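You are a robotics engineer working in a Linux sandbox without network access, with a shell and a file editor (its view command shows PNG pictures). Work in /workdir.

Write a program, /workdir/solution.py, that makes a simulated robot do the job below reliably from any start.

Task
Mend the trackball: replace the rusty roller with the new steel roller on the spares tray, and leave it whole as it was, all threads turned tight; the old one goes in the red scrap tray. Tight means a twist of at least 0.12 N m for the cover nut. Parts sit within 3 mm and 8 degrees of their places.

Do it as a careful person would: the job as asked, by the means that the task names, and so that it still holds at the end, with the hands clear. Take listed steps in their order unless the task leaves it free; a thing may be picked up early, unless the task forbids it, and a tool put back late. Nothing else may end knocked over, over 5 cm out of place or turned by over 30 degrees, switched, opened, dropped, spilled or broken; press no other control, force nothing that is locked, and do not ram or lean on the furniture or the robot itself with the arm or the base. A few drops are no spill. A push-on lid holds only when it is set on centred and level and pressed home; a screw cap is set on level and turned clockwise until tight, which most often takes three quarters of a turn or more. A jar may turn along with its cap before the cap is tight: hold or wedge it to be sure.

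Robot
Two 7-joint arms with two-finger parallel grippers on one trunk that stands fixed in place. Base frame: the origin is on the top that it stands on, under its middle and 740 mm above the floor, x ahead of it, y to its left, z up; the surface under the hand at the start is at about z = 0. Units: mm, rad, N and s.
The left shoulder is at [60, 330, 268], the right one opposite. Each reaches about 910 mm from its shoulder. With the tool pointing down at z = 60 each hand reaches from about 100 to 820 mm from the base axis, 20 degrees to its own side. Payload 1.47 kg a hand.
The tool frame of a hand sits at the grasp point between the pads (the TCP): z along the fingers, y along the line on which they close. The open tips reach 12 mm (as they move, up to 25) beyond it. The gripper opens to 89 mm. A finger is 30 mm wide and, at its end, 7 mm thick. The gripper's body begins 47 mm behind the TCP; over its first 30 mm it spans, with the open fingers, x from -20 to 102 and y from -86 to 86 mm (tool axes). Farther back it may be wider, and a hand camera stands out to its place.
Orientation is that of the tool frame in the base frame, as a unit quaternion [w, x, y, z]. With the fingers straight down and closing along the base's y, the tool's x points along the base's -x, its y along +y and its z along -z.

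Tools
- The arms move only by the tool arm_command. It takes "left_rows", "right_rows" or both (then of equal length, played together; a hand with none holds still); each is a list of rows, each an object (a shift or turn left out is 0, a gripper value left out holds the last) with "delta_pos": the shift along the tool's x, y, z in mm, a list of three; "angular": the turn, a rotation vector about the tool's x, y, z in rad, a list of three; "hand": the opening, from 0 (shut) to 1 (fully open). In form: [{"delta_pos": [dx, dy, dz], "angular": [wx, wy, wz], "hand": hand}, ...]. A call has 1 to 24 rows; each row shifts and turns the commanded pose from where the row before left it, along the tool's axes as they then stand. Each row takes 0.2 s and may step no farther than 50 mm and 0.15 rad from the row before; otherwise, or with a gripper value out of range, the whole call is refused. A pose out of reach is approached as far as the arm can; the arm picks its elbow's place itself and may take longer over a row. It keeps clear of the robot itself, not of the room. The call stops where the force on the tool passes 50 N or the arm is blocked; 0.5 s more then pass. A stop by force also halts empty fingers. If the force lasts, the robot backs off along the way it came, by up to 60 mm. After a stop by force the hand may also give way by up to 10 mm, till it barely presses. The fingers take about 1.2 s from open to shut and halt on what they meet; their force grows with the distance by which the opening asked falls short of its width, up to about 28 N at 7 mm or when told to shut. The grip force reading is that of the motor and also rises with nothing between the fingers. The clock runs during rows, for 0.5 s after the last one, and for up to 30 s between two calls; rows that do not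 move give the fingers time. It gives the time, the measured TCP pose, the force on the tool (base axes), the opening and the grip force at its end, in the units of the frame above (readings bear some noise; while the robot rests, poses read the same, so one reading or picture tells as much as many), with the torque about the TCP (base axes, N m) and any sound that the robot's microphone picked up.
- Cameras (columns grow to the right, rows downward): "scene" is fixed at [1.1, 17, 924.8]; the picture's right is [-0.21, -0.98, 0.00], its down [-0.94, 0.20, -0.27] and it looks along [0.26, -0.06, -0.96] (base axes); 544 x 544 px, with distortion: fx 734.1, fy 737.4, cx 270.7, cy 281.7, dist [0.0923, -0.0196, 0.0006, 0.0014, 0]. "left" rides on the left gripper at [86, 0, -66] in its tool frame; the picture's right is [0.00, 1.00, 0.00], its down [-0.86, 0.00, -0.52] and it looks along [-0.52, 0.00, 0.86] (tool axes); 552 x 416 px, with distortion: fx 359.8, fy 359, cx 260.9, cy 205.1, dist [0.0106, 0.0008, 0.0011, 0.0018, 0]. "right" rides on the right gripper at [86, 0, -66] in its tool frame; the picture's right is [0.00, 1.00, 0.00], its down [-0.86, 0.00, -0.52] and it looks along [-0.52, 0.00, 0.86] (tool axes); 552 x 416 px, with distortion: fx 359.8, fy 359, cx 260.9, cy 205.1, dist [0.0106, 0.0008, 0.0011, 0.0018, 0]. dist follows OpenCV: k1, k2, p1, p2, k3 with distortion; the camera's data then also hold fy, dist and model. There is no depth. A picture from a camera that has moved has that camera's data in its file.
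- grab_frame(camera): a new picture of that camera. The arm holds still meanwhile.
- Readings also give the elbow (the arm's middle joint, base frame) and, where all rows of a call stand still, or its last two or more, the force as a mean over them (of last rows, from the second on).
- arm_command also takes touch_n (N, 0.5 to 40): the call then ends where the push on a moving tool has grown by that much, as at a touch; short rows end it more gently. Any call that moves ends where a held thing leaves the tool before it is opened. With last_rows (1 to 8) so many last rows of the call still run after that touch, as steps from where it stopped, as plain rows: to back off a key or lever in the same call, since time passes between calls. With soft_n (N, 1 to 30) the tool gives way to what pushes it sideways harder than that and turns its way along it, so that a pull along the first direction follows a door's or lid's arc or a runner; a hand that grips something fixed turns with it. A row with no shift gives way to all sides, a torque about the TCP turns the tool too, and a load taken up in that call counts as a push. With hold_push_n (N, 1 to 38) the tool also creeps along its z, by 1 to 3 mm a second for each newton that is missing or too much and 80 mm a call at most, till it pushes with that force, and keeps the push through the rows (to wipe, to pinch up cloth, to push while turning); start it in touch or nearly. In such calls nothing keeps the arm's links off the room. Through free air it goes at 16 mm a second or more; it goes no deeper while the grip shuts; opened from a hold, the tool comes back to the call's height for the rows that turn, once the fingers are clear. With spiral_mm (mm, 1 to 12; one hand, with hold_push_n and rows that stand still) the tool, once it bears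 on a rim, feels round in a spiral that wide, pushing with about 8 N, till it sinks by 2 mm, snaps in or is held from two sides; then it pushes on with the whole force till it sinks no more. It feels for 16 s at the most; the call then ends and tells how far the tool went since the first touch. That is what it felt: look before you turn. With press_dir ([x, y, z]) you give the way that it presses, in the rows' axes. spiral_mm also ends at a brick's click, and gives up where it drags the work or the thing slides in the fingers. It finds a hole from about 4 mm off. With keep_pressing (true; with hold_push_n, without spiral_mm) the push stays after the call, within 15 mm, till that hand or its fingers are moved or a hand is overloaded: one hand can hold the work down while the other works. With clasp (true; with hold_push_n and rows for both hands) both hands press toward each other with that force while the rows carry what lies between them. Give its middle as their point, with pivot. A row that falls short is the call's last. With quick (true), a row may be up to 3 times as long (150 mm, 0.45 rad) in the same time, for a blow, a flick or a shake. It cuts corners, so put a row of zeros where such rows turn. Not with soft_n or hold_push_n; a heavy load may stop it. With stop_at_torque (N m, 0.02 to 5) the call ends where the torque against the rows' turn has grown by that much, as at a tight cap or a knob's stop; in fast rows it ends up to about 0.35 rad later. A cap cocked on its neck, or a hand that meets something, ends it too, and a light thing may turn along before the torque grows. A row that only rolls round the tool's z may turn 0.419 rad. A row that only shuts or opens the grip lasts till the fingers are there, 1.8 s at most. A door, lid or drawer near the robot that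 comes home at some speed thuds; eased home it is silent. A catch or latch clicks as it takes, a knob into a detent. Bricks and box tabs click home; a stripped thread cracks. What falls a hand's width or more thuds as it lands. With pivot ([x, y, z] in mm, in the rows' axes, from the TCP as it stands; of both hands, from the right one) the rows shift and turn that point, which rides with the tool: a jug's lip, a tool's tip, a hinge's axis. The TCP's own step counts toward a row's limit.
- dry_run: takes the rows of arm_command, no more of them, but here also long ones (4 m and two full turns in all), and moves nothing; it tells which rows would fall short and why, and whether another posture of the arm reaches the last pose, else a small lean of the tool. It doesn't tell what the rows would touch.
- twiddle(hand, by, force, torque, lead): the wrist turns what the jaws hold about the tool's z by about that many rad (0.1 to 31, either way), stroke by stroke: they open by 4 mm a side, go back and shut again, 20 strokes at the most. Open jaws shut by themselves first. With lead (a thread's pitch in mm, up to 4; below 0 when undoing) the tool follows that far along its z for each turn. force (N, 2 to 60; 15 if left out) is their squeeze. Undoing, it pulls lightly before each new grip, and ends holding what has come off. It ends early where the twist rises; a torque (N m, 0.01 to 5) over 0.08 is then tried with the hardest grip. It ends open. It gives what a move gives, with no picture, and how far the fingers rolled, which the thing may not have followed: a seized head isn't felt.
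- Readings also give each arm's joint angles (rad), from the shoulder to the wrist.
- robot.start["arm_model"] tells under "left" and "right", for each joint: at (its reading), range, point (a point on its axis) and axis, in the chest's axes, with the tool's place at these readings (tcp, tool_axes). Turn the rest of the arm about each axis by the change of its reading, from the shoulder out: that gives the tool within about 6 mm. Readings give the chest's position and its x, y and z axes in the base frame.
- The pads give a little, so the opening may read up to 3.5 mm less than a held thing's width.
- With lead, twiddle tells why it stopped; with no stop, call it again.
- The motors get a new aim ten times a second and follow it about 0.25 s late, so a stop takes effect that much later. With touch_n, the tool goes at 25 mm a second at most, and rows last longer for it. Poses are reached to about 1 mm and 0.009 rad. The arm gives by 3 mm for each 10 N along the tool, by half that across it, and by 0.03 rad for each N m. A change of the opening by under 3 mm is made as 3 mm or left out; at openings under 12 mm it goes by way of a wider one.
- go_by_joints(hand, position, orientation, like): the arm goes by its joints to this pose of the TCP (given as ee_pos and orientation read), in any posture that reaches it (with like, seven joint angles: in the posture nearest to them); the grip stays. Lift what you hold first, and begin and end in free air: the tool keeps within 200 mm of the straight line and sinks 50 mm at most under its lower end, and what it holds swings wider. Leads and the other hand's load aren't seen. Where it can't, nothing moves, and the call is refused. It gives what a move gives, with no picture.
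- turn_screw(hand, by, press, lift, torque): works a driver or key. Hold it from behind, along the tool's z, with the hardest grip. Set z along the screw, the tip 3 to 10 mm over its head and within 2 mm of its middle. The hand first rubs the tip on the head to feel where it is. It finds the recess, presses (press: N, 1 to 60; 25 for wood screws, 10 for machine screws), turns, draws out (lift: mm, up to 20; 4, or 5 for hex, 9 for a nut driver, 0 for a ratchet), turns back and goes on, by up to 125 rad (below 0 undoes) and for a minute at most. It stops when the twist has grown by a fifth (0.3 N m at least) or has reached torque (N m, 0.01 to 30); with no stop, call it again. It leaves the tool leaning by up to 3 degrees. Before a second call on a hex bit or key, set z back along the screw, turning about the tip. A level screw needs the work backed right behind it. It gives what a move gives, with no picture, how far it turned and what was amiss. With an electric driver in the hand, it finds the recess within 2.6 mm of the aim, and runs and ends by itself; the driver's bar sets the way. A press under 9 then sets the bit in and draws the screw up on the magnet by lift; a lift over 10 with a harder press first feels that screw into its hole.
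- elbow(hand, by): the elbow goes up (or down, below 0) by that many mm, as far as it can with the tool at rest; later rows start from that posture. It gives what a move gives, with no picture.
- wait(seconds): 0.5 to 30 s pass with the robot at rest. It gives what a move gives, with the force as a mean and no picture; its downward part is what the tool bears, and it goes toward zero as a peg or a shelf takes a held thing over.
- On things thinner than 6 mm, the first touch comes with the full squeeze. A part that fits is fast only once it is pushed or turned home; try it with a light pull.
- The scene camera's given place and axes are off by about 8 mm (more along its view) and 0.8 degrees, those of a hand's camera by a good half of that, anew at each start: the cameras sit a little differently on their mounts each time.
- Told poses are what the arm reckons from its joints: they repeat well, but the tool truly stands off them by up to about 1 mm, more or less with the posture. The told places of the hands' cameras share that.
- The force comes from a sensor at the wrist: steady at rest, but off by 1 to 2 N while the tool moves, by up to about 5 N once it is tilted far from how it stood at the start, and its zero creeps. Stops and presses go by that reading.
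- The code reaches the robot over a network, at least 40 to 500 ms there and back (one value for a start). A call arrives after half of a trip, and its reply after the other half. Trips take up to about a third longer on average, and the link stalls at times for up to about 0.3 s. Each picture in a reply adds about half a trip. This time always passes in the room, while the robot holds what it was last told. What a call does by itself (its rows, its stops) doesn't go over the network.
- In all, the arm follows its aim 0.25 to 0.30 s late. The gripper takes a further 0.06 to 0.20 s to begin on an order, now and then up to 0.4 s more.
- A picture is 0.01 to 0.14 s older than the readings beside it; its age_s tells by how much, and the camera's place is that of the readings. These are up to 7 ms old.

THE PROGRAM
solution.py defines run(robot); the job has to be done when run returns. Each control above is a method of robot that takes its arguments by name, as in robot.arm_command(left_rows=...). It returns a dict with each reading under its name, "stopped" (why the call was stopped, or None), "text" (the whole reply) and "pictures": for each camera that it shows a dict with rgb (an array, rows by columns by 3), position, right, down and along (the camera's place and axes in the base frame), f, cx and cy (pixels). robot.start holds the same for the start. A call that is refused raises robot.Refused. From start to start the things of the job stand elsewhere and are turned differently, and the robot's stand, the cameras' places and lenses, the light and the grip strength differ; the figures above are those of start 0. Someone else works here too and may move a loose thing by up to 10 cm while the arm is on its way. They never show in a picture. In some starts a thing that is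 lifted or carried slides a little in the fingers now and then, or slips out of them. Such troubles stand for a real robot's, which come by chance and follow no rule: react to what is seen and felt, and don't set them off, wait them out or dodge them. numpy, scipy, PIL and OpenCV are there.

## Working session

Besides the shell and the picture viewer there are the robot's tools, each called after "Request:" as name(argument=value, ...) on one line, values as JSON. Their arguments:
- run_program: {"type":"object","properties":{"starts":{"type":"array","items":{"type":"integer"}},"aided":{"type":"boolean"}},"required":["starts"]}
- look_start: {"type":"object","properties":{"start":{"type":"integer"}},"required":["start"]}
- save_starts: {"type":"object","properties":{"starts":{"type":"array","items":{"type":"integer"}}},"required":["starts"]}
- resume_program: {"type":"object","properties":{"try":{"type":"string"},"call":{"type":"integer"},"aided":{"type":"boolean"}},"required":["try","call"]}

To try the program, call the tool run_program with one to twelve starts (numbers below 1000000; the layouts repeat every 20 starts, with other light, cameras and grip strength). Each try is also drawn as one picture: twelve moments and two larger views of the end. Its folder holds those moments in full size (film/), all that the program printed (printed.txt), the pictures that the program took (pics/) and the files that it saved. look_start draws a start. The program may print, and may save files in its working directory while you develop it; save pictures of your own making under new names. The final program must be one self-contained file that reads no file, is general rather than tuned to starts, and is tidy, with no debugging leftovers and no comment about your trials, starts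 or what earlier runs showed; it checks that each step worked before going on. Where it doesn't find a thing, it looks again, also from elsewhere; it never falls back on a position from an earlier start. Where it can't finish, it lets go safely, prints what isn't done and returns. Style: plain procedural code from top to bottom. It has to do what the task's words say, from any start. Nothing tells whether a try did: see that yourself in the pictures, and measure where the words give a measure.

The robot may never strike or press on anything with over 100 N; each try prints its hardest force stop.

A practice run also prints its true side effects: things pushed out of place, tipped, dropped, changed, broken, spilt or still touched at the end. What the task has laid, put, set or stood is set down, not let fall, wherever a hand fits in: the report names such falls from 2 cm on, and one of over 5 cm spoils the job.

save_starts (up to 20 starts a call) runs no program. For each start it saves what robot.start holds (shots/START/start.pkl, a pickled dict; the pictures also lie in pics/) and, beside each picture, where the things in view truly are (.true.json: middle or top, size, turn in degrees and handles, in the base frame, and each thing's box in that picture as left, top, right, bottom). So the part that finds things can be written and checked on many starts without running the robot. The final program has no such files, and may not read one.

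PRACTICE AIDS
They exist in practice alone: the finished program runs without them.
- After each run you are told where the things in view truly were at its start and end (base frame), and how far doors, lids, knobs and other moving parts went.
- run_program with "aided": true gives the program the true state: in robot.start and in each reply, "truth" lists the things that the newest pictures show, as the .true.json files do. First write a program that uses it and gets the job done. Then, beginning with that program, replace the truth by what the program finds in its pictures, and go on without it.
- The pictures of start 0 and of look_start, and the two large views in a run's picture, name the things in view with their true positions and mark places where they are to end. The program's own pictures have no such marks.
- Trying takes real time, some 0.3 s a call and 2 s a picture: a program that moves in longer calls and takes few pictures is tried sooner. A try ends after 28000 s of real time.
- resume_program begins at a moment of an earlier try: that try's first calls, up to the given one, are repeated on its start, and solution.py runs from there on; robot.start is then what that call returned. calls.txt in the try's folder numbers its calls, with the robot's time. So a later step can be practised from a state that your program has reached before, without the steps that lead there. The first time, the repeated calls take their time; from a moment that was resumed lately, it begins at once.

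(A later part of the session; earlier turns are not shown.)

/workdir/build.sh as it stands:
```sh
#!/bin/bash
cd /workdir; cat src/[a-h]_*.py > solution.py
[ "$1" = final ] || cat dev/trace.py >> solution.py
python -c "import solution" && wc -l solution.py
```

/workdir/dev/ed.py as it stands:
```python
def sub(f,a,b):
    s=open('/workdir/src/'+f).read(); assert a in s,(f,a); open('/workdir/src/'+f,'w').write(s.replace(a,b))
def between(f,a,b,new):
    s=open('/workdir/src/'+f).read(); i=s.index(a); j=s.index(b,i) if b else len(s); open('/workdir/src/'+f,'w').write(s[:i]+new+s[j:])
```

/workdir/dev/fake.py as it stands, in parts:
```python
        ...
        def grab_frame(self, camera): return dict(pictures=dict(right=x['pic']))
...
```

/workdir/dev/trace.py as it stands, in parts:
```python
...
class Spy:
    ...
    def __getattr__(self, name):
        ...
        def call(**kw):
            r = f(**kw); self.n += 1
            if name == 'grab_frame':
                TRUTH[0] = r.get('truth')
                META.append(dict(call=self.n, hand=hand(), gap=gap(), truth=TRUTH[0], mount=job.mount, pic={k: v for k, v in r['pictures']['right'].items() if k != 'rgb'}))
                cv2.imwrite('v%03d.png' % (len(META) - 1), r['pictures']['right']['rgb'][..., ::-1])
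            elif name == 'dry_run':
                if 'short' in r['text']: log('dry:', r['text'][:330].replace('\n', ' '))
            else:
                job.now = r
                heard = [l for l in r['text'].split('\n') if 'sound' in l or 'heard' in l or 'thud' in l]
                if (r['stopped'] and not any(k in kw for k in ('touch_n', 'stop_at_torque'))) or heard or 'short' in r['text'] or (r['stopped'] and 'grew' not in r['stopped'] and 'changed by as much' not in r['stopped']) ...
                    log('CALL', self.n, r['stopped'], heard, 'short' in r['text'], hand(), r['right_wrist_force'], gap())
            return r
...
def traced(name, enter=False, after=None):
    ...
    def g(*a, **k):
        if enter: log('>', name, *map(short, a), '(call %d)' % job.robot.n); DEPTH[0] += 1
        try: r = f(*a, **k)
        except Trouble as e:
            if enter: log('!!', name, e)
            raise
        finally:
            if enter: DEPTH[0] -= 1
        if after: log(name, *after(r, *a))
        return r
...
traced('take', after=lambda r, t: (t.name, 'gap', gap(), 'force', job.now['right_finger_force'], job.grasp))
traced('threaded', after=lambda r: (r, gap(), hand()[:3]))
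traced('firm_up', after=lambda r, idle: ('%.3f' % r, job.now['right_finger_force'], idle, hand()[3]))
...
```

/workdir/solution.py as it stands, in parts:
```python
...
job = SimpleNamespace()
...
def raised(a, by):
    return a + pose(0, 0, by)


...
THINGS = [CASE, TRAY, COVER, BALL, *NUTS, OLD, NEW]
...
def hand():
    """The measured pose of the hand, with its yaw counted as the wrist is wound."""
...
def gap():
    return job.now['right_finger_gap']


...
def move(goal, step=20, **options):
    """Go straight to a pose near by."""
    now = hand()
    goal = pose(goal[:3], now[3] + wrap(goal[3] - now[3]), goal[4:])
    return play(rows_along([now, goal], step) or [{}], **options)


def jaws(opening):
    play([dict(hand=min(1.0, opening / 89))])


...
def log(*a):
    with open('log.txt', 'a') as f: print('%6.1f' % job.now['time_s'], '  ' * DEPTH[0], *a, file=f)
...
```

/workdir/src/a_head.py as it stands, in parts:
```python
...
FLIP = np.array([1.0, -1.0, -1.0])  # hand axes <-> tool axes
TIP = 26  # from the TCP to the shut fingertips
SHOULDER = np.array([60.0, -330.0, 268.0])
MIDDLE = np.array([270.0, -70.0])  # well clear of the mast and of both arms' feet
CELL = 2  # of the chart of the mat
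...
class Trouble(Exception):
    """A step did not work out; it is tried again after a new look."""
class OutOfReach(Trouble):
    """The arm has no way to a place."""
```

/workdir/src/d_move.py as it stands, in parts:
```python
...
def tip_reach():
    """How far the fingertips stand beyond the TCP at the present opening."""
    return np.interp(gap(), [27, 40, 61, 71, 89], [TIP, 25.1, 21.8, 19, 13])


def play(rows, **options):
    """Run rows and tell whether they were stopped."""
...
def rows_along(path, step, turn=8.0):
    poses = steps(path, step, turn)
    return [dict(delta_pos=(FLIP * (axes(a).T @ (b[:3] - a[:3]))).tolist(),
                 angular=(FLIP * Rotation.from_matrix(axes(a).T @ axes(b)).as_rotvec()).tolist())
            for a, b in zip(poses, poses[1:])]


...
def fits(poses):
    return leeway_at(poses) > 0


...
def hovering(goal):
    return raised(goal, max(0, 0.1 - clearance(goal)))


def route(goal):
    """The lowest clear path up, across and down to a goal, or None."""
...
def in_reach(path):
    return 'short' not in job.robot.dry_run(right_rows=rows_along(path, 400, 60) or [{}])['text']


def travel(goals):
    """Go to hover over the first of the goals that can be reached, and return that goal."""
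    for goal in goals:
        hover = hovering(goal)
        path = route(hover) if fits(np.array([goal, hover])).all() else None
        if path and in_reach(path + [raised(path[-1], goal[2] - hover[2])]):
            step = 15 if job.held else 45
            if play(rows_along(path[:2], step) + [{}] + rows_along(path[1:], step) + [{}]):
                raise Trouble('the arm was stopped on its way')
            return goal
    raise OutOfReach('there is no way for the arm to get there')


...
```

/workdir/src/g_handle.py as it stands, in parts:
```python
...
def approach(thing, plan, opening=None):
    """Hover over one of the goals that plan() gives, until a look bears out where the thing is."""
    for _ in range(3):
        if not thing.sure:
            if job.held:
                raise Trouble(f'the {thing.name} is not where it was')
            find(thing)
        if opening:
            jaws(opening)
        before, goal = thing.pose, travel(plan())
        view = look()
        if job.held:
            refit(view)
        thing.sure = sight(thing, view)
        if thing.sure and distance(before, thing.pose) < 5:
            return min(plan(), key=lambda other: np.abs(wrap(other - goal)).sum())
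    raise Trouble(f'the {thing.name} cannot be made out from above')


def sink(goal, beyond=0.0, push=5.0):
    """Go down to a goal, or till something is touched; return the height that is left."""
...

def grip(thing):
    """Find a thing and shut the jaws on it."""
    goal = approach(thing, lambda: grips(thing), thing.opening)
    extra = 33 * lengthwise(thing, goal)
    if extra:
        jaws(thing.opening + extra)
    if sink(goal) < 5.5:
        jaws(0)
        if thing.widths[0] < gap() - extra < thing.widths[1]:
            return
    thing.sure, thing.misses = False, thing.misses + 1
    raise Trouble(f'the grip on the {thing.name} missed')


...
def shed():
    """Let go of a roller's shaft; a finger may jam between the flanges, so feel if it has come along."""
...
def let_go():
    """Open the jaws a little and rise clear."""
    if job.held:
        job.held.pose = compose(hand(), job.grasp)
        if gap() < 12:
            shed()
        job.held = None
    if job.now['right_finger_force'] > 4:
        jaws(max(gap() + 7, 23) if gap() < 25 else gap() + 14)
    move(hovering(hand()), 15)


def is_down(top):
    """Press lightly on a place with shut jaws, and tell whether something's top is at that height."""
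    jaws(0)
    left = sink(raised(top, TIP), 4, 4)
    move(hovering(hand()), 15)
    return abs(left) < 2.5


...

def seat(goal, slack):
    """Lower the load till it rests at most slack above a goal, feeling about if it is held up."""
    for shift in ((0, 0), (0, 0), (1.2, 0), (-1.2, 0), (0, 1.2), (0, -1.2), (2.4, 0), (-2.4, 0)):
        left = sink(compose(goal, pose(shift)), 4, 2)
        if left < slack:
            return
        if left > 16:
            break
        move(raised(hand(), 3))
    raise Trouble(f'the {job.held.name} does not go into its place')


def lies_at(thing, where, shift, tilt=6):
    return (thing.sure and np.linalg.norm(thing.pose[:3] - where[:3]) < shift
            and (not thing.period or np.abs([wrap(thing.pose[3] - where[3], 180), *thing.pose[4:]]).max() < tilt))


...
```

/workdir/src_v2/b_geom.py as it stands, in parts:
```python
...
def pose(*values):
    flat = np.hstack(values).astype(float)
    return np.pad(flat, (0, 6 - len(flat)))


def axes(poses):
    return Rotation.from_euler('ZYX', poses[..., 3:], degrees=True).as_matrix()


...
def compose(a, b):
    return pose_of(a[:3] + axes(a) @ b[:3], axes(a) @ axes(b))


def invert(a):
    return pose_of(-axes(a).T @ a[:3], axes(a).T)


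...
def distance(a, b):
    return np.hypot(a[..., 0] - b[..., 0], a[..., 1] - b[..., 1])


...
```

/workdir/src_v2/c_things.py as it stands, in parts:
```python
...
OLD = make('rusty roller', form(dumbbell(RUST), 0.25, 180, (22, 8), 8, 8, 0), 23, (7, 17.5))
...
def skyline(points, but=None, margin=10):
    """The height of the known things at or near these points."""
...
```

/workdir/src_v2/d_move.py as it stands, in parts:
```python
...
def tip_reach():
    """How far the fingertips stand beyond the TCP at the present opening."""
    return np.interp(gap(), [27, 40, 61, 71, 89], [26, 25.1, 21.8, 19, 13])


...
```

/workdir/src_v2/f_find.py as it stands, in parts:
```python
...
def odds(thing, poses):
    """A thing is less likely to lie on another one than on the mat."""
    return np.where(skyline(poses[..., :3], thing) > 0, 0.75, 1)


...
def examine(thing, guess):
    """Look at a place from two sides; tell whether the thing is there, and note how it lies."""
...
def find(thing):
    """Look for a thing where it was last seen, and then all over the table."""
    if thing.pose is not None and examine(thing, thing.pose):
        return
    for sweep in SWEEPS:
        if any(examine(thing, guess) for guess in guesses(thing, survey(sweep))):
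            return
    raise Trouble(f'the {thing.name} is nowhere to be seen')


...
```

```bash
cd /workdir; python - <<'E'
import cv2, numpy as np
ims=[cv2.imread(f'runs/026_start16/v{n:03d}.png') for n in (193,194,195,198,203,204)]
cv2.imwrite('/tmp/m.png',np.vstack([np.hstack(ims[:3]),np.hstack(ims[3:])]))
E
for s in 0 3 4 5; do echo "=== $s"; grep -A24 -m1 "DROPPED" runs/026_start$s/log.txt | grep -v "dry:" | cut -c1-200 | head -14; done
```

```text
=== 0
 316.1  DROPPED 0
 316.9  > find nut (call 204)
 324.2    examine nut v15 False [ 350.1 -109.8    6. ] -> [ 350.1 -109.8    6.     0.     0.     0. ] fallen ERR [11.1 50.2  0. ] yaw 1.0 tilt 0 ['0.39 0.39', '0.23 0.15']
 335.0    chart [ 394.  -10. -142.]
 351.4    examine nut v20 True [367.8  18.7   6. ] -> [367.9  20.2   5.1  -0.    0.    0. ]  ERR [ 0.9  1.2 -0.9] yaw 0.0 tilt 180 ['0.59 0.59', '0.47 0.46']
 362.8  sight nut v21 True 0.59 [367.   20.    5.1  -0.    0.    0. ] ERR [ 0.   1.  -0.9] yaw 0.0 tilt 180
 366.2  sink left 22.2 xy [ 1.1 -0.2] [367.   20.   27.4 180.    0.    0. ] [0.5, 0.1, 2.3]
 367.6  > find nut (call 235)
 376.9    examine nut v23 True [367.   20.    5.1] -> [367.9  20.1   5.   -0.    0.   -0. ]  ERR [ 0.9  1.1 -1. ] yaw 0.0 tilt 180 ['0.58 0.58', '0.48 0.46']
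 388.5  sight nut v24 True 0.57 [367.   19.9   5.   -0.    0.   -0. ] ERR [ 0.   0.9 -1. ] yaw 0.0 tilt 180
 391.8  sink left 22.6 xy [0.3 0.4] [367.   19.9  27.3 180.    0.    0. ] [0.4, 0.3, 0.5]
 393.2  > find nut (call 249)
 402.4    examine nut v26 True [367.   19.9   5. ] -> [367.9  20.1   5.   -0.    0.    0. ]  ERR [ 0.9  1.1 -1. ] yaw 0.0 tilt 180 ['0.58 0.58', '0.47 0.45']
 413.8  sight nut v27 True 0.61 [366.8  19.9   5.   -0.    0.    0. ] ERR [-0.2  0.9 -1. ] yaw 0.0 tilt 180
=== 3
 391.5  DROPPED 0
 392.6  > find nut (call 215)
 403.2    examine nut v15 False [370.1  19.6   6. ] -> [370.1  19.6   6.    0.    0.    0. ] fallen ERR [  6.1 -68.4   0. ] yaw -86.0 tilt 0 ['0.05 0.04', '0.27 0.19']
 416.4    chart [416.   2. -28.]
 434.2    examine nut v20 True [363.3  88.9   6. ] -> [362.6  88.7   5.5   0.    0.    0. ]  ERR [-1.4  0.7 -0.5] yaw 0.0 tilt 0 ['0.76 0.76', '0.56 0.56']
 444.0  sight nut v21 True 0.78 [362.5  88.5   5.5   0.    0.    0. ] ERR [-1.5  0.5 -0.5] yaw 0.0 tilt 0
 450.9  sink left 0.2 xy [ 0.4 -0.5] [362.5  88.5  27.8 120.    0.    0. ] [-0.1, -0.3, 0.2]
 452.4  take nut gap 19.8 force 20.8 [  0.5   0.  -22.7   0.    0.4   0. ]
 452.4  > put_aside (call 247)
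 462.8    sink left -0.7 xy [0.3 0.4] [370.3  29.5  28.7 120.4  -0.4  -0. ] [-0.6, -0.4, 0.5]
 470.6  sight nut v22 True 0.80 [370.   30.5   6.  120.4  -0.    0. ] ERR [-1.   0.5 -0. ] yaw 0.0 tilt 0
 477.6  sink left 0.2 xy [-0.4  0. ] [370.   30.5  28.3 120.4   0.    0. ] [-0.1, -0.5, 0.1]
 479.1  take nut gap 19.8 force 21.1 [ -0.3   0.  -22.6  -0.    0.3  -0. ]
 486.3  DROPPED 1
=== 4
 410.0  DROPPED 0
 411.2  > find nut (call 205)
 423.2    examine nut v15 False [390.1  30.1   6. ] -> [390.1  30.1   6.    0.    0.    0. ] fallen ERR [-70.9 -80.9  -3. ] yaw 84.0 tilt 90 ['0.11 0.06', '0.21 0.18']
 438.7    chart [460.   7. -52.]
 447.8    examine nut v18 False [ 34.3 266.5   9. ] -> [390.1  30.1   6.    0.    0.    0. ] fallen ERR [-70.9 -80.9  -3. ] yaw 84.0 tilt 90 ['0.29 0.26', '0.25 0.23']
 462.4    examine nut v20 True [462.5 109.8   9. ] -> [462.1 109.9  13.9   8.5   9.3   0. ] fallen ERR [ 1.1 -1.1  4.9] yaw -87.5 tilt 90 ['0.27 0.27', '0.30 0.30']
 480.7  DRILL FAILED
 480.7  > take_cover_off (call 241)
 493.4    chart [460.   7. -52.]
 499.7    sight cover v24 True 0.58 [170.7 -21.9   0.   90.9  -0.   -0. ] ERR [-0.3 -0.9  0. ] yaw -0.1 tilt 0
 505.9    sink left 0.6 xy [-0.4  0.1] [170.7 -21.9  64.    0.9   0.    0. ] [-0.1, 0.1, 0.6]
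 508.3    take cover gap 57.1 force 27.6 [  0.6   0.  -64.4  90.1   0.2  -0.1]
 508.3    > put_aside (call 259)
 521.4      sink left -0.2 xy [-0.8  0.1] [ 319.5 -100.3   30.4    0.8    0.1    0.2] [-0.1, -0.2, 0.9]
=== 5
 359.8  DROPPED 0
 360.8  > find nut (call 203)
 370.7    examine nut v15 False [409.9  -9.7   6. ] -> [409.9  -9.7   6.    0.    0.    0. ] fallen ERR [-46.1 -88.7  -3. ] yaw -5.0 tilt 90 ['0.05 0.04', '0.24 0.21']
 383.5    chart [464.   2. -92.]
 391.6    examine nut v18 False [ 38.2 265.3   9. ] -> [409.9  -9.7   6.    0.    0.    0. ] fallen ERR [-46.1 -88.7  -3. ] yaw -5.0 tilt 90 ['0.32 0.28', '0.28 0.25']
 404.2    examine nut v20 True [459.3  79.1   9. ] -> [456.5  78.3   8.6 455.7   2.6  -0. ] fallen ERR [ 0.5 -0.7 -0.4] yaw -89.3 tilt 90 ['0.17 0.16', '0.42 0.27']
 419.1  DRILL FAILED
 419.1  > take_cover_off (call 239)
 429.7    chart [464.   2. -92.]
 437.4    sight cover v24 True 0.61 [ 312.3 -100.6   -0.    55.3   -0.     0. ] ERR [ 0.3  0.4 -0. ] yaw 0.3 tilt 0
 442.6    sink left -0.3 xy [-0.2 -0.2] [ 312.3 -100.6   64.   145.3    0.     0. ] [0.3, 0.4, 0.2]
 444.7    take cover gap 57.2 force 28.2 [ -0.3   0.  -63.8 -89.9   0.2  -0.2]
 444.7    > put_aside (call 257)
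 456.5      sink left 0.1 xy [-0.5 -0.1] [199.8  -0.1  29.8 145.2  -0.2  -0.2] [-0.3, 0.3, -0.3]
```

View /tmp/m.png

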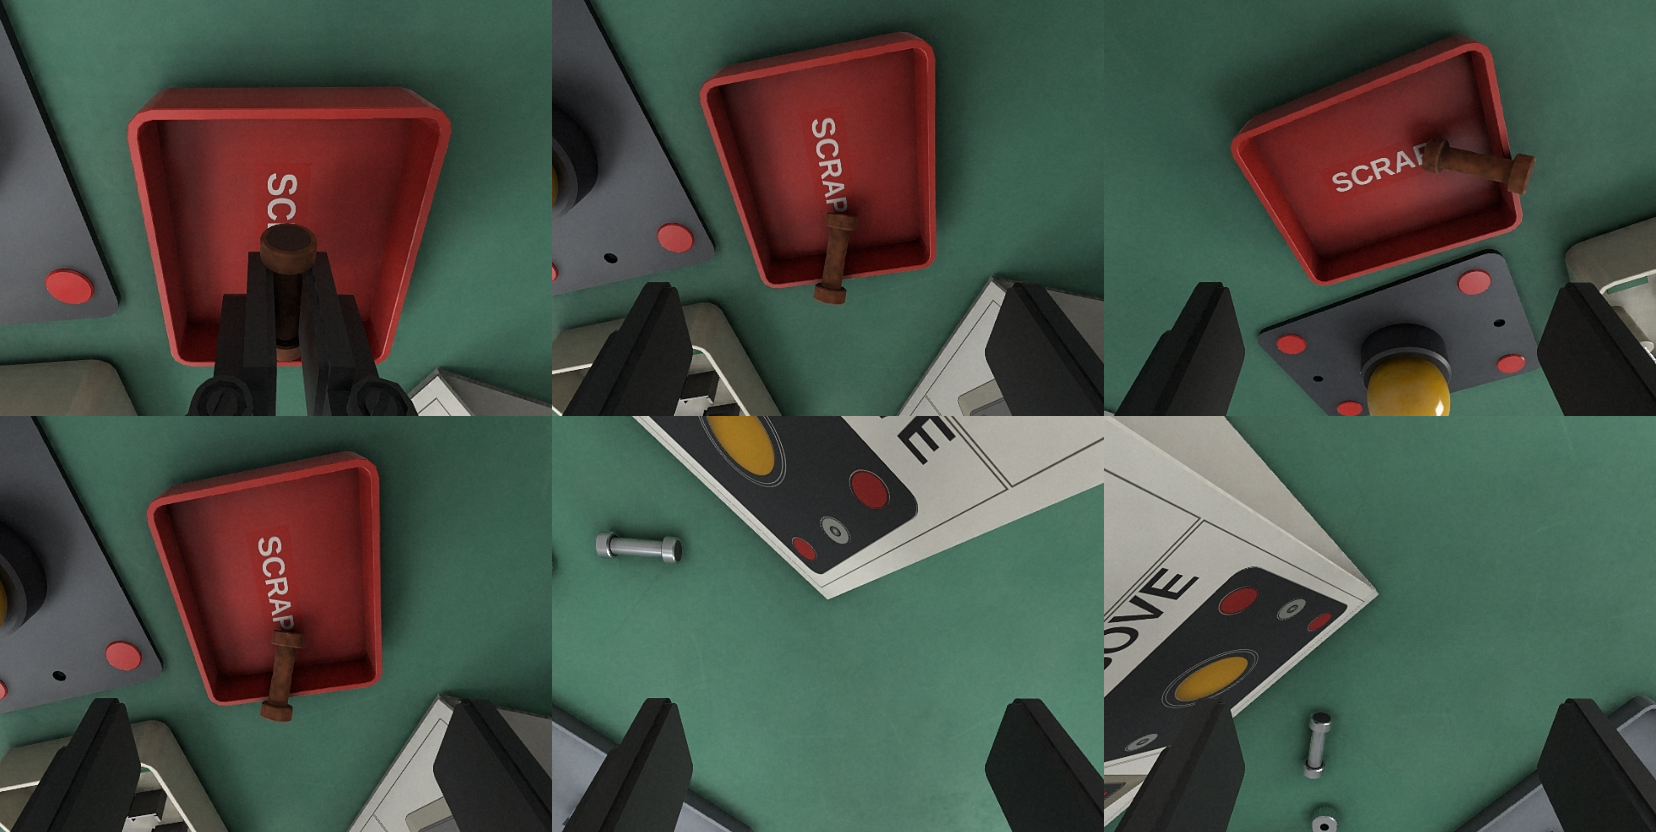

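```bash
cd /workdir; sed -n 996,1008p runs/026_start16/calls.txt | cut -c1-200; ./build.sh; cat >> solution.py <<'E'

def _run(robot):
    job.robot, job.now = robot, robot.start
    job.mount = job.held = job.seat = job.home = None
    job.leaflet = 340, 0, -70
    for thing in THINGS: thing.pose, thing.on, thing.sure, thing.misses = None, None, False, 0
    def show(t):
        r = robot.grab_frame(camera='right'); log(t, hand(), gap(), job.now['right_joint angles'], [(x['centre'], x['tilt']) for x in r.get('truth') or [] if 'rusty' in x['name']])
    here = hand(); show('start')
    jaws(28); show('open')
    move(raised(here, 14), 7); show('up')
    jaws(0); show('shut')
    jaws(23); show('23')
    move(raised(hand(), 30)); show('high')
E
```

```text
996 1494.2 s arm_command
997 1494.4 s grab_frame
998 1495.9 s arm_command
999 1496.8 s arm_command
1000 1501.0 s arm_command
1001 1502.5 s arm_command
1002 1503.7 s arm_command
1003 1505.2 s arm_command
1004 1507.2 s arm_command
1005 1508.7 s arm_command
1006 1510.7 s arm_command
1007 1510.8 s dry_run
1008 1512.3 s arm_command
1312 solution.py
```

Request:
resume_program(try="026_start16", call=1000, aided=true)

```text
start 16: the program ran to its end; ended at 1510 s after 11 calls; force stops 0; side effects: none; picture: runs/027_start16/film.png
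truly, at the start (base frame, mm): trackball case middle [302.0, -108.0, 22.0], turned -58.0 degrees; steel roller middle [424.0, -259.0, 8.0], turned 132.0 degrees; ball middle [302.0, -108.0, 41.0], turned -58.0 degrees; trackball cover middle [302.0, -108.0, 46.0], turned -58.0 degrees; cover nut middle [266.0, -51.0, 44.0], turned -58.0 degrees; cover nut middle [339.0, -166.0, 44.0], turned -58.0 degrees; red scrap tray top [348.0, 104.0, 4.0], turned 117.0 degrees; scrap tray middle [348.0, 104.0, 12.0], turned -63.0 degrees; leaflet middle [568.0, -144.0, 133.0], turned -87.0 degrees; spares tray middle [245.0, -370.0, 8.0], turned -83.0 degrees
truly, at the end (base frame, mm):
```

```bash
cd /workdir; cat runs/027_start16/log.txt; python - <<'E'
import cv2, numpy as np
ims=[cv2.imread(f'runs/027_start16/v{n:03d}.png') for n in range(6)]
ims=[cv2.resize(i[176:416,130:430],None,fx=2,fy=2,interpolation=cv2.INTER_CUBIC) for i in ims]
cv2.imwrite('/tmp/m.png',np.clip(np.vstack([np.hstack(ims[:3]),np.hstack(ims[3:])])*1.7,0,255))
E
```

```text
1501.0  start [347.4 103.6  33.3 116.8  -0.6  -0.1] 9.9 [3.012, -1.216, -1.766, 1.943, -1.293, 1.262, -0.302] []
1502.8  open [347.4 103.7  33.3 116.8  -0.6  -0.1] 27.9 [3.012, -1.216, -1.765, 1.943, -1.295, 1.262, -0.302] []
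1504.5  up [347.5 103.3  47.9 116.8  -0.6  -0.1] 27.5 [3.002, -1.197, -1.738, 1.944, -1.269, 1.279, -0.309] []
1506.3  shut [347.6 103.3  47.6 116.8  -0.6  -0.1] 0.0 [3.004, -1.197, -1.738, 1.943, -1.269, 1.279, -0.309] []
1508.1  23 [347.6 103.3  47.6 116.8  -0.6  -0.1] 22.8 [3.004, -1.197, -1.738, 1.943, -1.269, 1.279, -0.309] []
1509.5  high [348.2 103.   77.2 116.8  -0.6  -0.1] 22.8 [2.986, -1.161, -1.684, 1.936, -1.215, 1.319, -0.326] []
1509.5  END cpu 0 calls 11 pics 6[ WARN:0@0.133] global loadsave.cpp:1063 imwrite_ Unsupported depth image for selected encoder is fallbacked to CV_8U.
```

View /tmp/m.png

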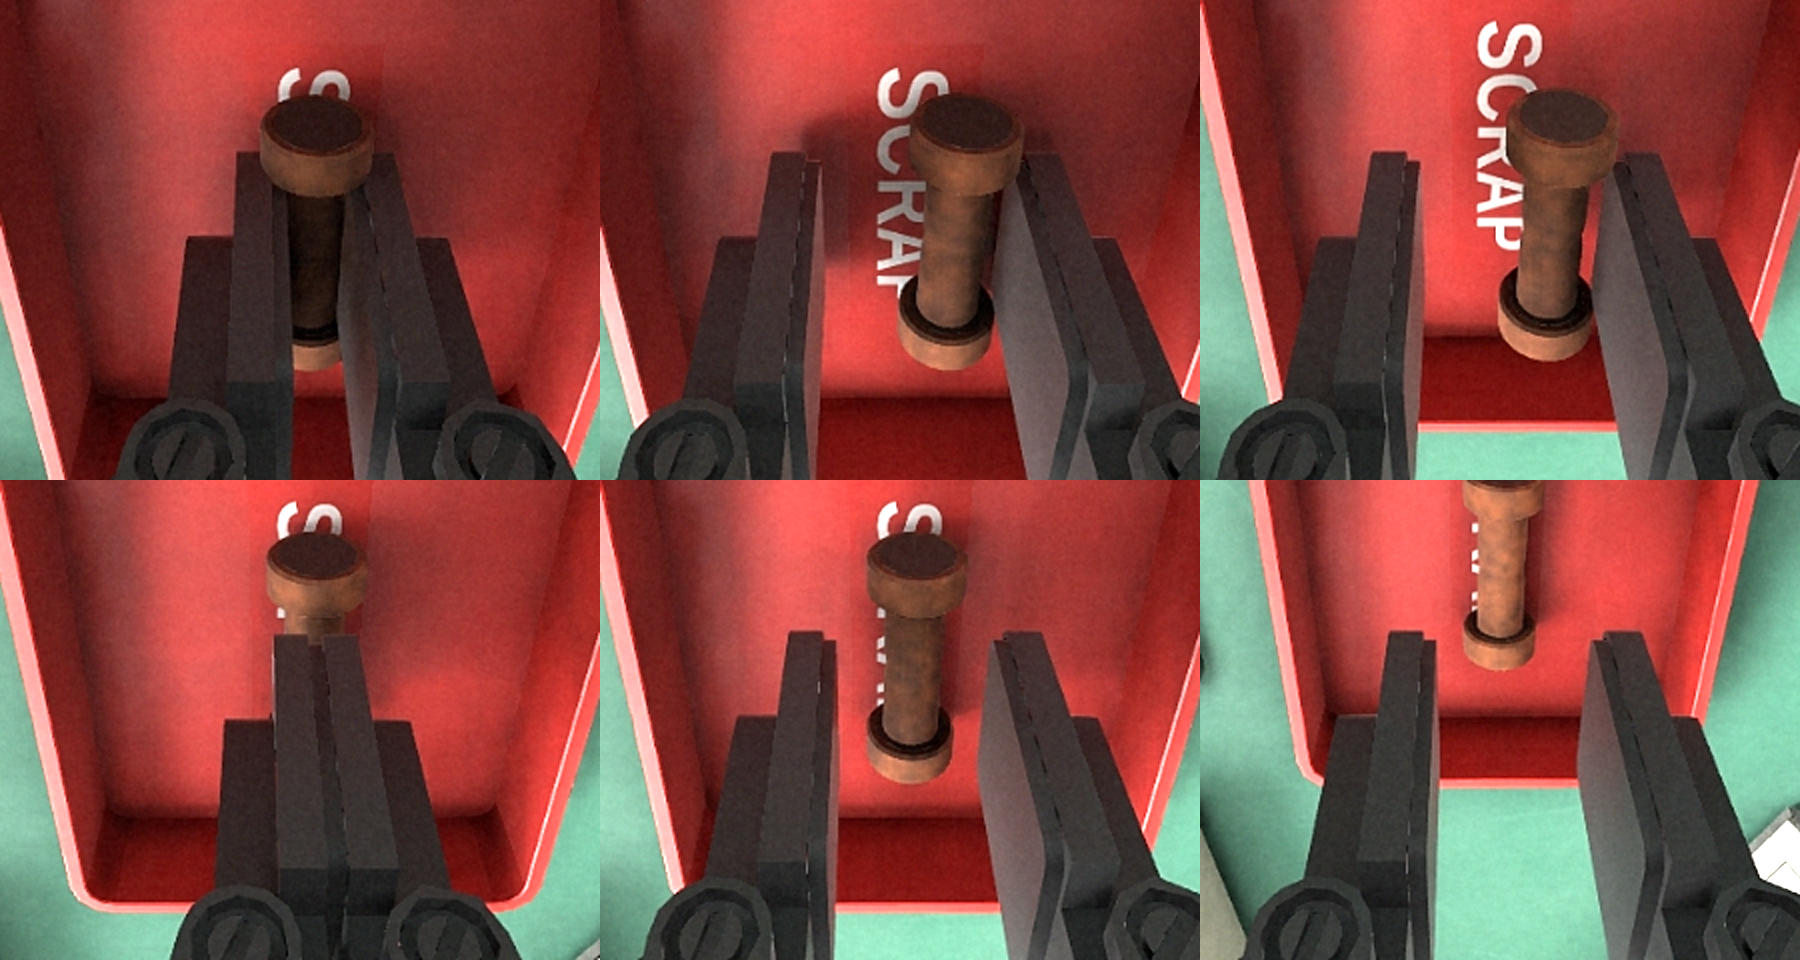

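```bash
cd /workdir; python - <<'E'
exec(open('/workdir/dev/ed.py').read())
G='g_handle.py'; H='h_task.py'; D='d_move.py'; F='f_find.py'
between(D,"def travel(",None,'''def go_by_joints(side, goal, joints):
    x, y, z, w = Rotation.from_matrix(axes(goal) * FLIP).as_quat()
    job.now = job.robot.go_by_joints(hand=side, position=goal[:3].tolist(), orientation=[w, x, y, z], like=joints)


def park_arms():
    """Fold the left arm up out of the way and bring the right one over the work."""
    roll = float(np.copysign(2.5, job.now['left_joint angles'][6]))
    go_by_joints('left', pose(276, 330, 509, np.degrees(roll)), [0, -0.64, 0, 1.75, 0, 2.03, roll])
    go_by_joints('right', pose(HOME), HOME_JOINTS)


def unwind():
    """Bring the arm back to its usual posture, high over the work, if its shoulder has wound up."""
    if abs(job.now['right_joint angles'][2]) > 1.1:
        play(rows_along(route(pose(HOME)) or [hand()], 45))
        if hand()[2] > 250:
            go_by_joints('right', pose(HOME), HOME_JOINTS)


def travel(goals):
    """Go to hover over the first of the goals that can be reached, and return that goal."""
    if not job.held:
        unwind()
    for goal in goals:
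        hover = hovering(goal)
        path = route(hover) if fits(np.array([goal, hover])).all() else None
        if path and in_reach(path + [raised(path[-1], goal[2] - hover[2])]):
            step = 15 if job.held else 45
            if play(rows_along(path[:2], step) + [{}] + rows_along(path[1:], step) + [{}]):
                raise Trouble('the arm was stopped on its way')
            return goal
    raise OutOfReach('there is no way for the arm to get there')


''')
sub('a_head.py',"MIDDLE =","HOME, HOME_JOINTS = [320, -110, 380, 40], [0.7, -0.4, 0, 2.0, 0, 1.5, 0]\nMIDDLE =")
sub(F,'''    """A thing is less likely to lie on another one than on the mat."""
    return np.where(skyline(poses[..., :3], thing) > 0, 0.75, 1)''','''    """A thing is less likely to lie on another one, or where it could not be made out before."""
    doubted = np.any([distance(poses, doubt) < 30 for doubt in thing.doubts], axis=0)
    return np.where(skyline(poses[..., :3], thing) > 0, 0.75, 1) * np.where(doubted, 0.4, 1)''')
sub(F,"""    if thing.pose is not None and examine(thing, thing.pose):
        return
""","""    if thing.pose is not None and odds(thing, thing.pose) > 0.5 and examine(thing, thing.pose):
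        return
""")
sub(F,"""    raise Trouble(f'the {thing.name} is nowhere to be seen')""","""    thing.doubts = []
    raise Trouble(f'the {thing.name} is nowhere to be seen')""")
sub(G,"""    raise Trouble(f'the {thing.name} cannot be made out from above')""","""    thing.doubts.append(thing.pose)
    raise Trouble(f'the {thing.name} cannot be made out from above')""")
sub(H,"thing.pose, thing.on, thing.sure, thing.misses = None, None, False, 0","thing.pose, thing.on, thing.sure, thing.misses, thing.doubts = None, None, False, 0, []")
sub(G,"""        jaws(0)
        if thing.widths[0] < gap() - extra""","""        jaws(0)
        if thing is OLD and not extra:
            pinch_flange(goal)
        if thing.widths[0] < gap() - extra""")
sub(G,"def grip(thing):",'''def pinch_flange(goal):
    """Shift the grip along a roller till it is on a flange, from which the fingers part cleanly."""
    for shift in (1, -1, 1.6, -1.6, 0.5, -0.5, 2.4, -2.4, 0):
        if SHAFT < gap() < OLD.widths[1]:
            return
        jaws(28)
        move(compose(goal, pose(shift)), 1, touch_n=6)
        jaws(0)


def grip(thing):''')
sub(G,"if gap() < 12:\n            shed()","if gap() < SHAFT:\n            shed()")
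sub(G,"move(raised(here, 14), 7)","move(raised(here, 15), 8)")
sub('a_head.py',"TRIES =","SHAFT = 12  # a smaller gap means that the jaws are between a roller's flanges\nTRIES =")
between(G,"def seat(","def lies_at(",'''def seat(goal, slack):
    """Lower the load till it rests at most slack above a goal, feeling about if it is held up."""
    for shift in ((0, 0), (0, 0), (0.9, 0), (-0.9, 0), (0, 1.2), (0, -1.2), (1.8, 0), (-1.8, 0)):
        left = sink(compose(goal, pose(shift)), 4, 2)
        if left < slack:
            return
        if left > 16:
            break
        move(raised(hand(), 3))
    raise Trouble(f'the {job.held.name} does not go into its place')


''')
sub(G,"        seat(goal, slack)\n","        seat(goal, slack if gap() > SHAFT else 4)\n")
s=open('dev/trace.py').read()
s=s.replace("'(call %d)' % job.robot.n)","'(call %d)' % job.robot.n, np.array(job.now['right_joint angles'][:3]))")
s=s.replace("traced('threaded'","""traced('pinch_flange', after=lambda r, g: (gap(), compose(invert(g), hand())[:3]))
_gbj = go_by_joints
def go_by_joints(*a):
    j = np.array(job.now['right_joint angles']); h = hand(); _gbj(*a); log('BY JOINTS', j, h, '->', np.array(job.now['right_joint angles']))
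traced('threaded'""")
s=s.replace("log('dry:', r['text'][:330].replace('\\n', ' '))","log('dry:', np.array(job.now['right_joint angles'][:3]), r['text'][28:200].replace('\\n', ' '))")
open('dev/trace.py','w').write(s)
E
./build.sh; for s in 9 18 0 4 5 13 14; do echo "== $s"; grep -E "firm_up|is_down|shed|take (rusty|steel)" -A1 runs/026_start$s/log.txt | grep -E "firm_up|> is_down|shed|take (rusty|steel)|sink left" | cut -c1-110 | head -16; done
```

```text
1344 solution.py
== 9
 627.4    take rusty roller gap 10.1 force 23.0 [ -0.3   0.  -20.  180.    0.   -0.4]
 640.5    > shed (call 376)
 673.7    take steel roller gap 16.1 force 23.3 [ -18.6    0.   -26.1 -179.9   15.     0.4]
 698.6    take steel roller gap 10.1 force 23.0 [  -0.     0.   -20.7 -179.8   -0.1    0.1]
 711.4    > shed (call 420)
 738.0    > is_down [190.1 -57.8  27.  157.8  -0.    0. ] (call 437)
 744.8      sink left -1.7 xy [-0.2  0.8] [190.1 -57.8  53.  157.8  -0.    0. ] [1.1, 0.4, 0.4]
1003.2      firm_up 0.220 22.6 0.02 159.13395053482088
1006.3    > is_down [ 142.7 -112.8   50.   158.7    0.     0. ] (call 604)
1012.6      sink left -1.4 xy [-0.6  0.5] [ 142.7 -112.8   76.   158.7    0.     0. ] [0.2, 0.2, 0.0]
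== 18
 577.8    take rusty roller gap 9.9 force 27.8 [  0.6   0.  -21.5 180.   -0.2   0.1]
 589.4    > shed (call 400)
 618.6    take steel roller gap 9.9 force 28.1 [  -0.1    0.   -20.5 -179.6   -0.1    0.3]
 630.2    > shed (call 428)
 650.5    > is_down [213.2 -55.5  27.   11.2   0.   -0. ] (call 444)
 656.5      sink left -1.9 xy [0.1 0.5] [213.2 -55.5  53.   11.2   0.   -0. ] [-0.4, -0.2, 0.3]
 898.7      firm_up 0.220 28.0 -0.02 147.8415527502368
 901.4    > is_down [ 204.6 -126.4   50.   147.3    0.     0. ] (call 615)
 906.6      sink left -1.8 xy [-0.4 -0.1] [ 204.6 -126.4   76.   147.3    0.     0. ] [-0.7, 0.2, 0.5]
1064.5      firm_up 0.220 28.0 -0.01 198.88693126203384
1066.8    > is_down [179.    7.6  50.  198.3   0.    0. ] (call 722)
1072.0      sink left -1.7 xy [ 0.7 -0.7] [179.    7.6  76.  198.3   0.    0. ] [-0.8, -0.7, 0.8]
== 0
 610.2    take rusty roller gap 9.9 force 28.0 [  -0.     0.   -21.3 -179.9   -0.    -0.2]
 622.9    > shed (call 393)
 657.9    take steel roller gap 44.2 force 27.5 [  9.4  -0.2 -21.5  90.    0.1 -15. ]
 685.6    take steel roller gap 9.9 force 27.9 [  0.1   0.  -21.3  -0.2  -0.1   0.5]
 696.4    > shed (call 437)
 715.9    > is_down [ 270.4 -104.8   27.   -16.1   -0.     0. ] (call 453)
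 721.9      sink left -1.4 xy [-0.2 -0. ] [ 270.4 -104.8   53.   -16.1   -0.     0. ] [0.5, -0.6, 0.9]
 953.0      firm_up 0.280 27.2 0.01 144.8337727302297
 955.2    > is_down [ 229.2 -163.3   50.   144.3    0.     0. ] (call 610)
 960.6      sink left -1.1 xy [0.7 0.6] [ 229.2 -163.3   76.   144.3    0.     0. ] [0.7, 0.1, 0.4]
== 4
 628.4    take rusty roller gap 10.0 force 27.9 [  0.1   0.  -21.6 179.9   0.3  -0.2]
 644.4    > shed (call 328)
 689.2    take steel roller gap 10.0 force 28.1 [ -0.4   0.  -21.4   0.3   1.9  -0.2]
 701.6    > shed (call 355)
 728.4    > is_down [194.1 -21.7  27.    0.8  -0.    0. ] (call 371)
 737.3      sink left -2.2 xy [0.5 0.5] [194.1 -21.7  53.    0.8  -0.    0. ] [0.0, -0.7, 1.2]
1022.8      firm_up 0.240 28.5 0.0 186.188171652241
1026.7    > is_down [171.8 -90.4  50.  185.6   0.    0. ] (call 520)
1034.0      sink left -1.8 xy [0.6 0.4] [171.8 -90.4  76.  185.6   0.    0. ] [0.0, -0.3, 0.2]
== 5
 543.9    take rusty roller gap 10.0 force 27.7 [   0.     0.   -21.8 -180.     0.1    0.3]
 557.2    > shed (call 325)
 595.0    take steel roller gap 15.9 force 27.5 [ 17.8   0.  -26.7   0.1  19.4   0.2]
 625.6    take steel roller gap 15.9 force 27.6 [ -0.2   0.  -21.  180.    0.   -0.1]
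 660.2    > is_down [ 331.7 -113.9   27.   -34.6    0.     0. ] (call 383)
 667.3      sink left -1.8 xy [ 0.1 -0.1] [ 331.7 -113.9   53.   -34.6    0.     0. ] [0.1, 0.2, 0.8]
 921.2      firm_up 0.240 27.8 0.0 163.56141042315716
 924.1    > is_down [ 273.5 -157.    50.   163.4    0.     0. ] (call 532)
 930.1      sink left -1.5 xy [ 0.2 -0.1] [ 273.5 -157.    76.   163.4    0.     0. ] [-0.6, -0.4, 0.4]
== 13
 525.8    take rusty roller gap 15.5 force 25.1 [ -0.1   0.  -20.2  -0.1   0.3  -0. ]
 567.6    take steel roller gap 16.1 force 24.7 [  6.8  -0.  -29.   -0.1  24.8   0. ]
 592.4    take steel roller gap 9.9 force 25.1 [ -0.4   0.  -20.6   0.2  -0.2  -0.1]
 607.9    > shed (call 494)
 631.6    > is_down [ 234.9 -134.2   27.    18.8    0.    -0. ] (call 511)
 637.4      sink left -1.8 xy [0.5 0.3] [ 234.9 -134.2   53.    18.8    0.    -0. ] [0.0, 0.7, 0.8]
 862.0      firm_up 0.240 24.4 0.01 153.17798319825917
 864.5    > is_down [ 235.6 -205.9   50.   152.7    0.     0. ] (call 664)
 869.6      sink left -1.4 xy [0.6 0.6] [ 235.6 -205.9   76.   152.7    0.     0. ] [-0.5, 0.7, 1.0]
== 14
1357.9    take rusty roller gap 15.7 force 27.7 [   1.1    0.   -20.7 -179.8    0.8   -0.1]
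1397.8    take steel roller gap 9.9 force 28.3 [ -0.    0.  -21.2   0.4   0.5   0.4]
1409.9    > shed (call 843)
1436.4    > is_down [186.2 -87.6  27.1  30.1  -0.1   0.2] (call 860)
1443.3      sink left -2.2 xy [-0.4  0. ] [186.2 -87.6  53.1  30.1  -0.1   0.2] [0.7, 0.8, 1.5]
1692.5      firm_up 0.280 27.4 -0.02 162.167996693689
1695.2    > is_down [ 200.  -157.1   50.   161.6    0.     0. ] (call 1012)
1701.2      sink left -2.0 xy [-0.4 -0. ] [ 200.  -157.1   76.   161.6    0.     0. ] [0.0, 0.7, 1.5]
```

```bash
cd /workdir; python - <<'E'
exec(open('/workdir/dev/ed.py').read())
sub('a_head.py',"TIP = 26  #","TIP = 24.4  #")
sub('d_move.py',"[TIP, 25.1,","[26, 25.1,")
sub('g_handle.py',"return abs(left) < 2.5","return abs(left) < 2.3")
E
./build.sh
```

```text
1344 solution.py
```

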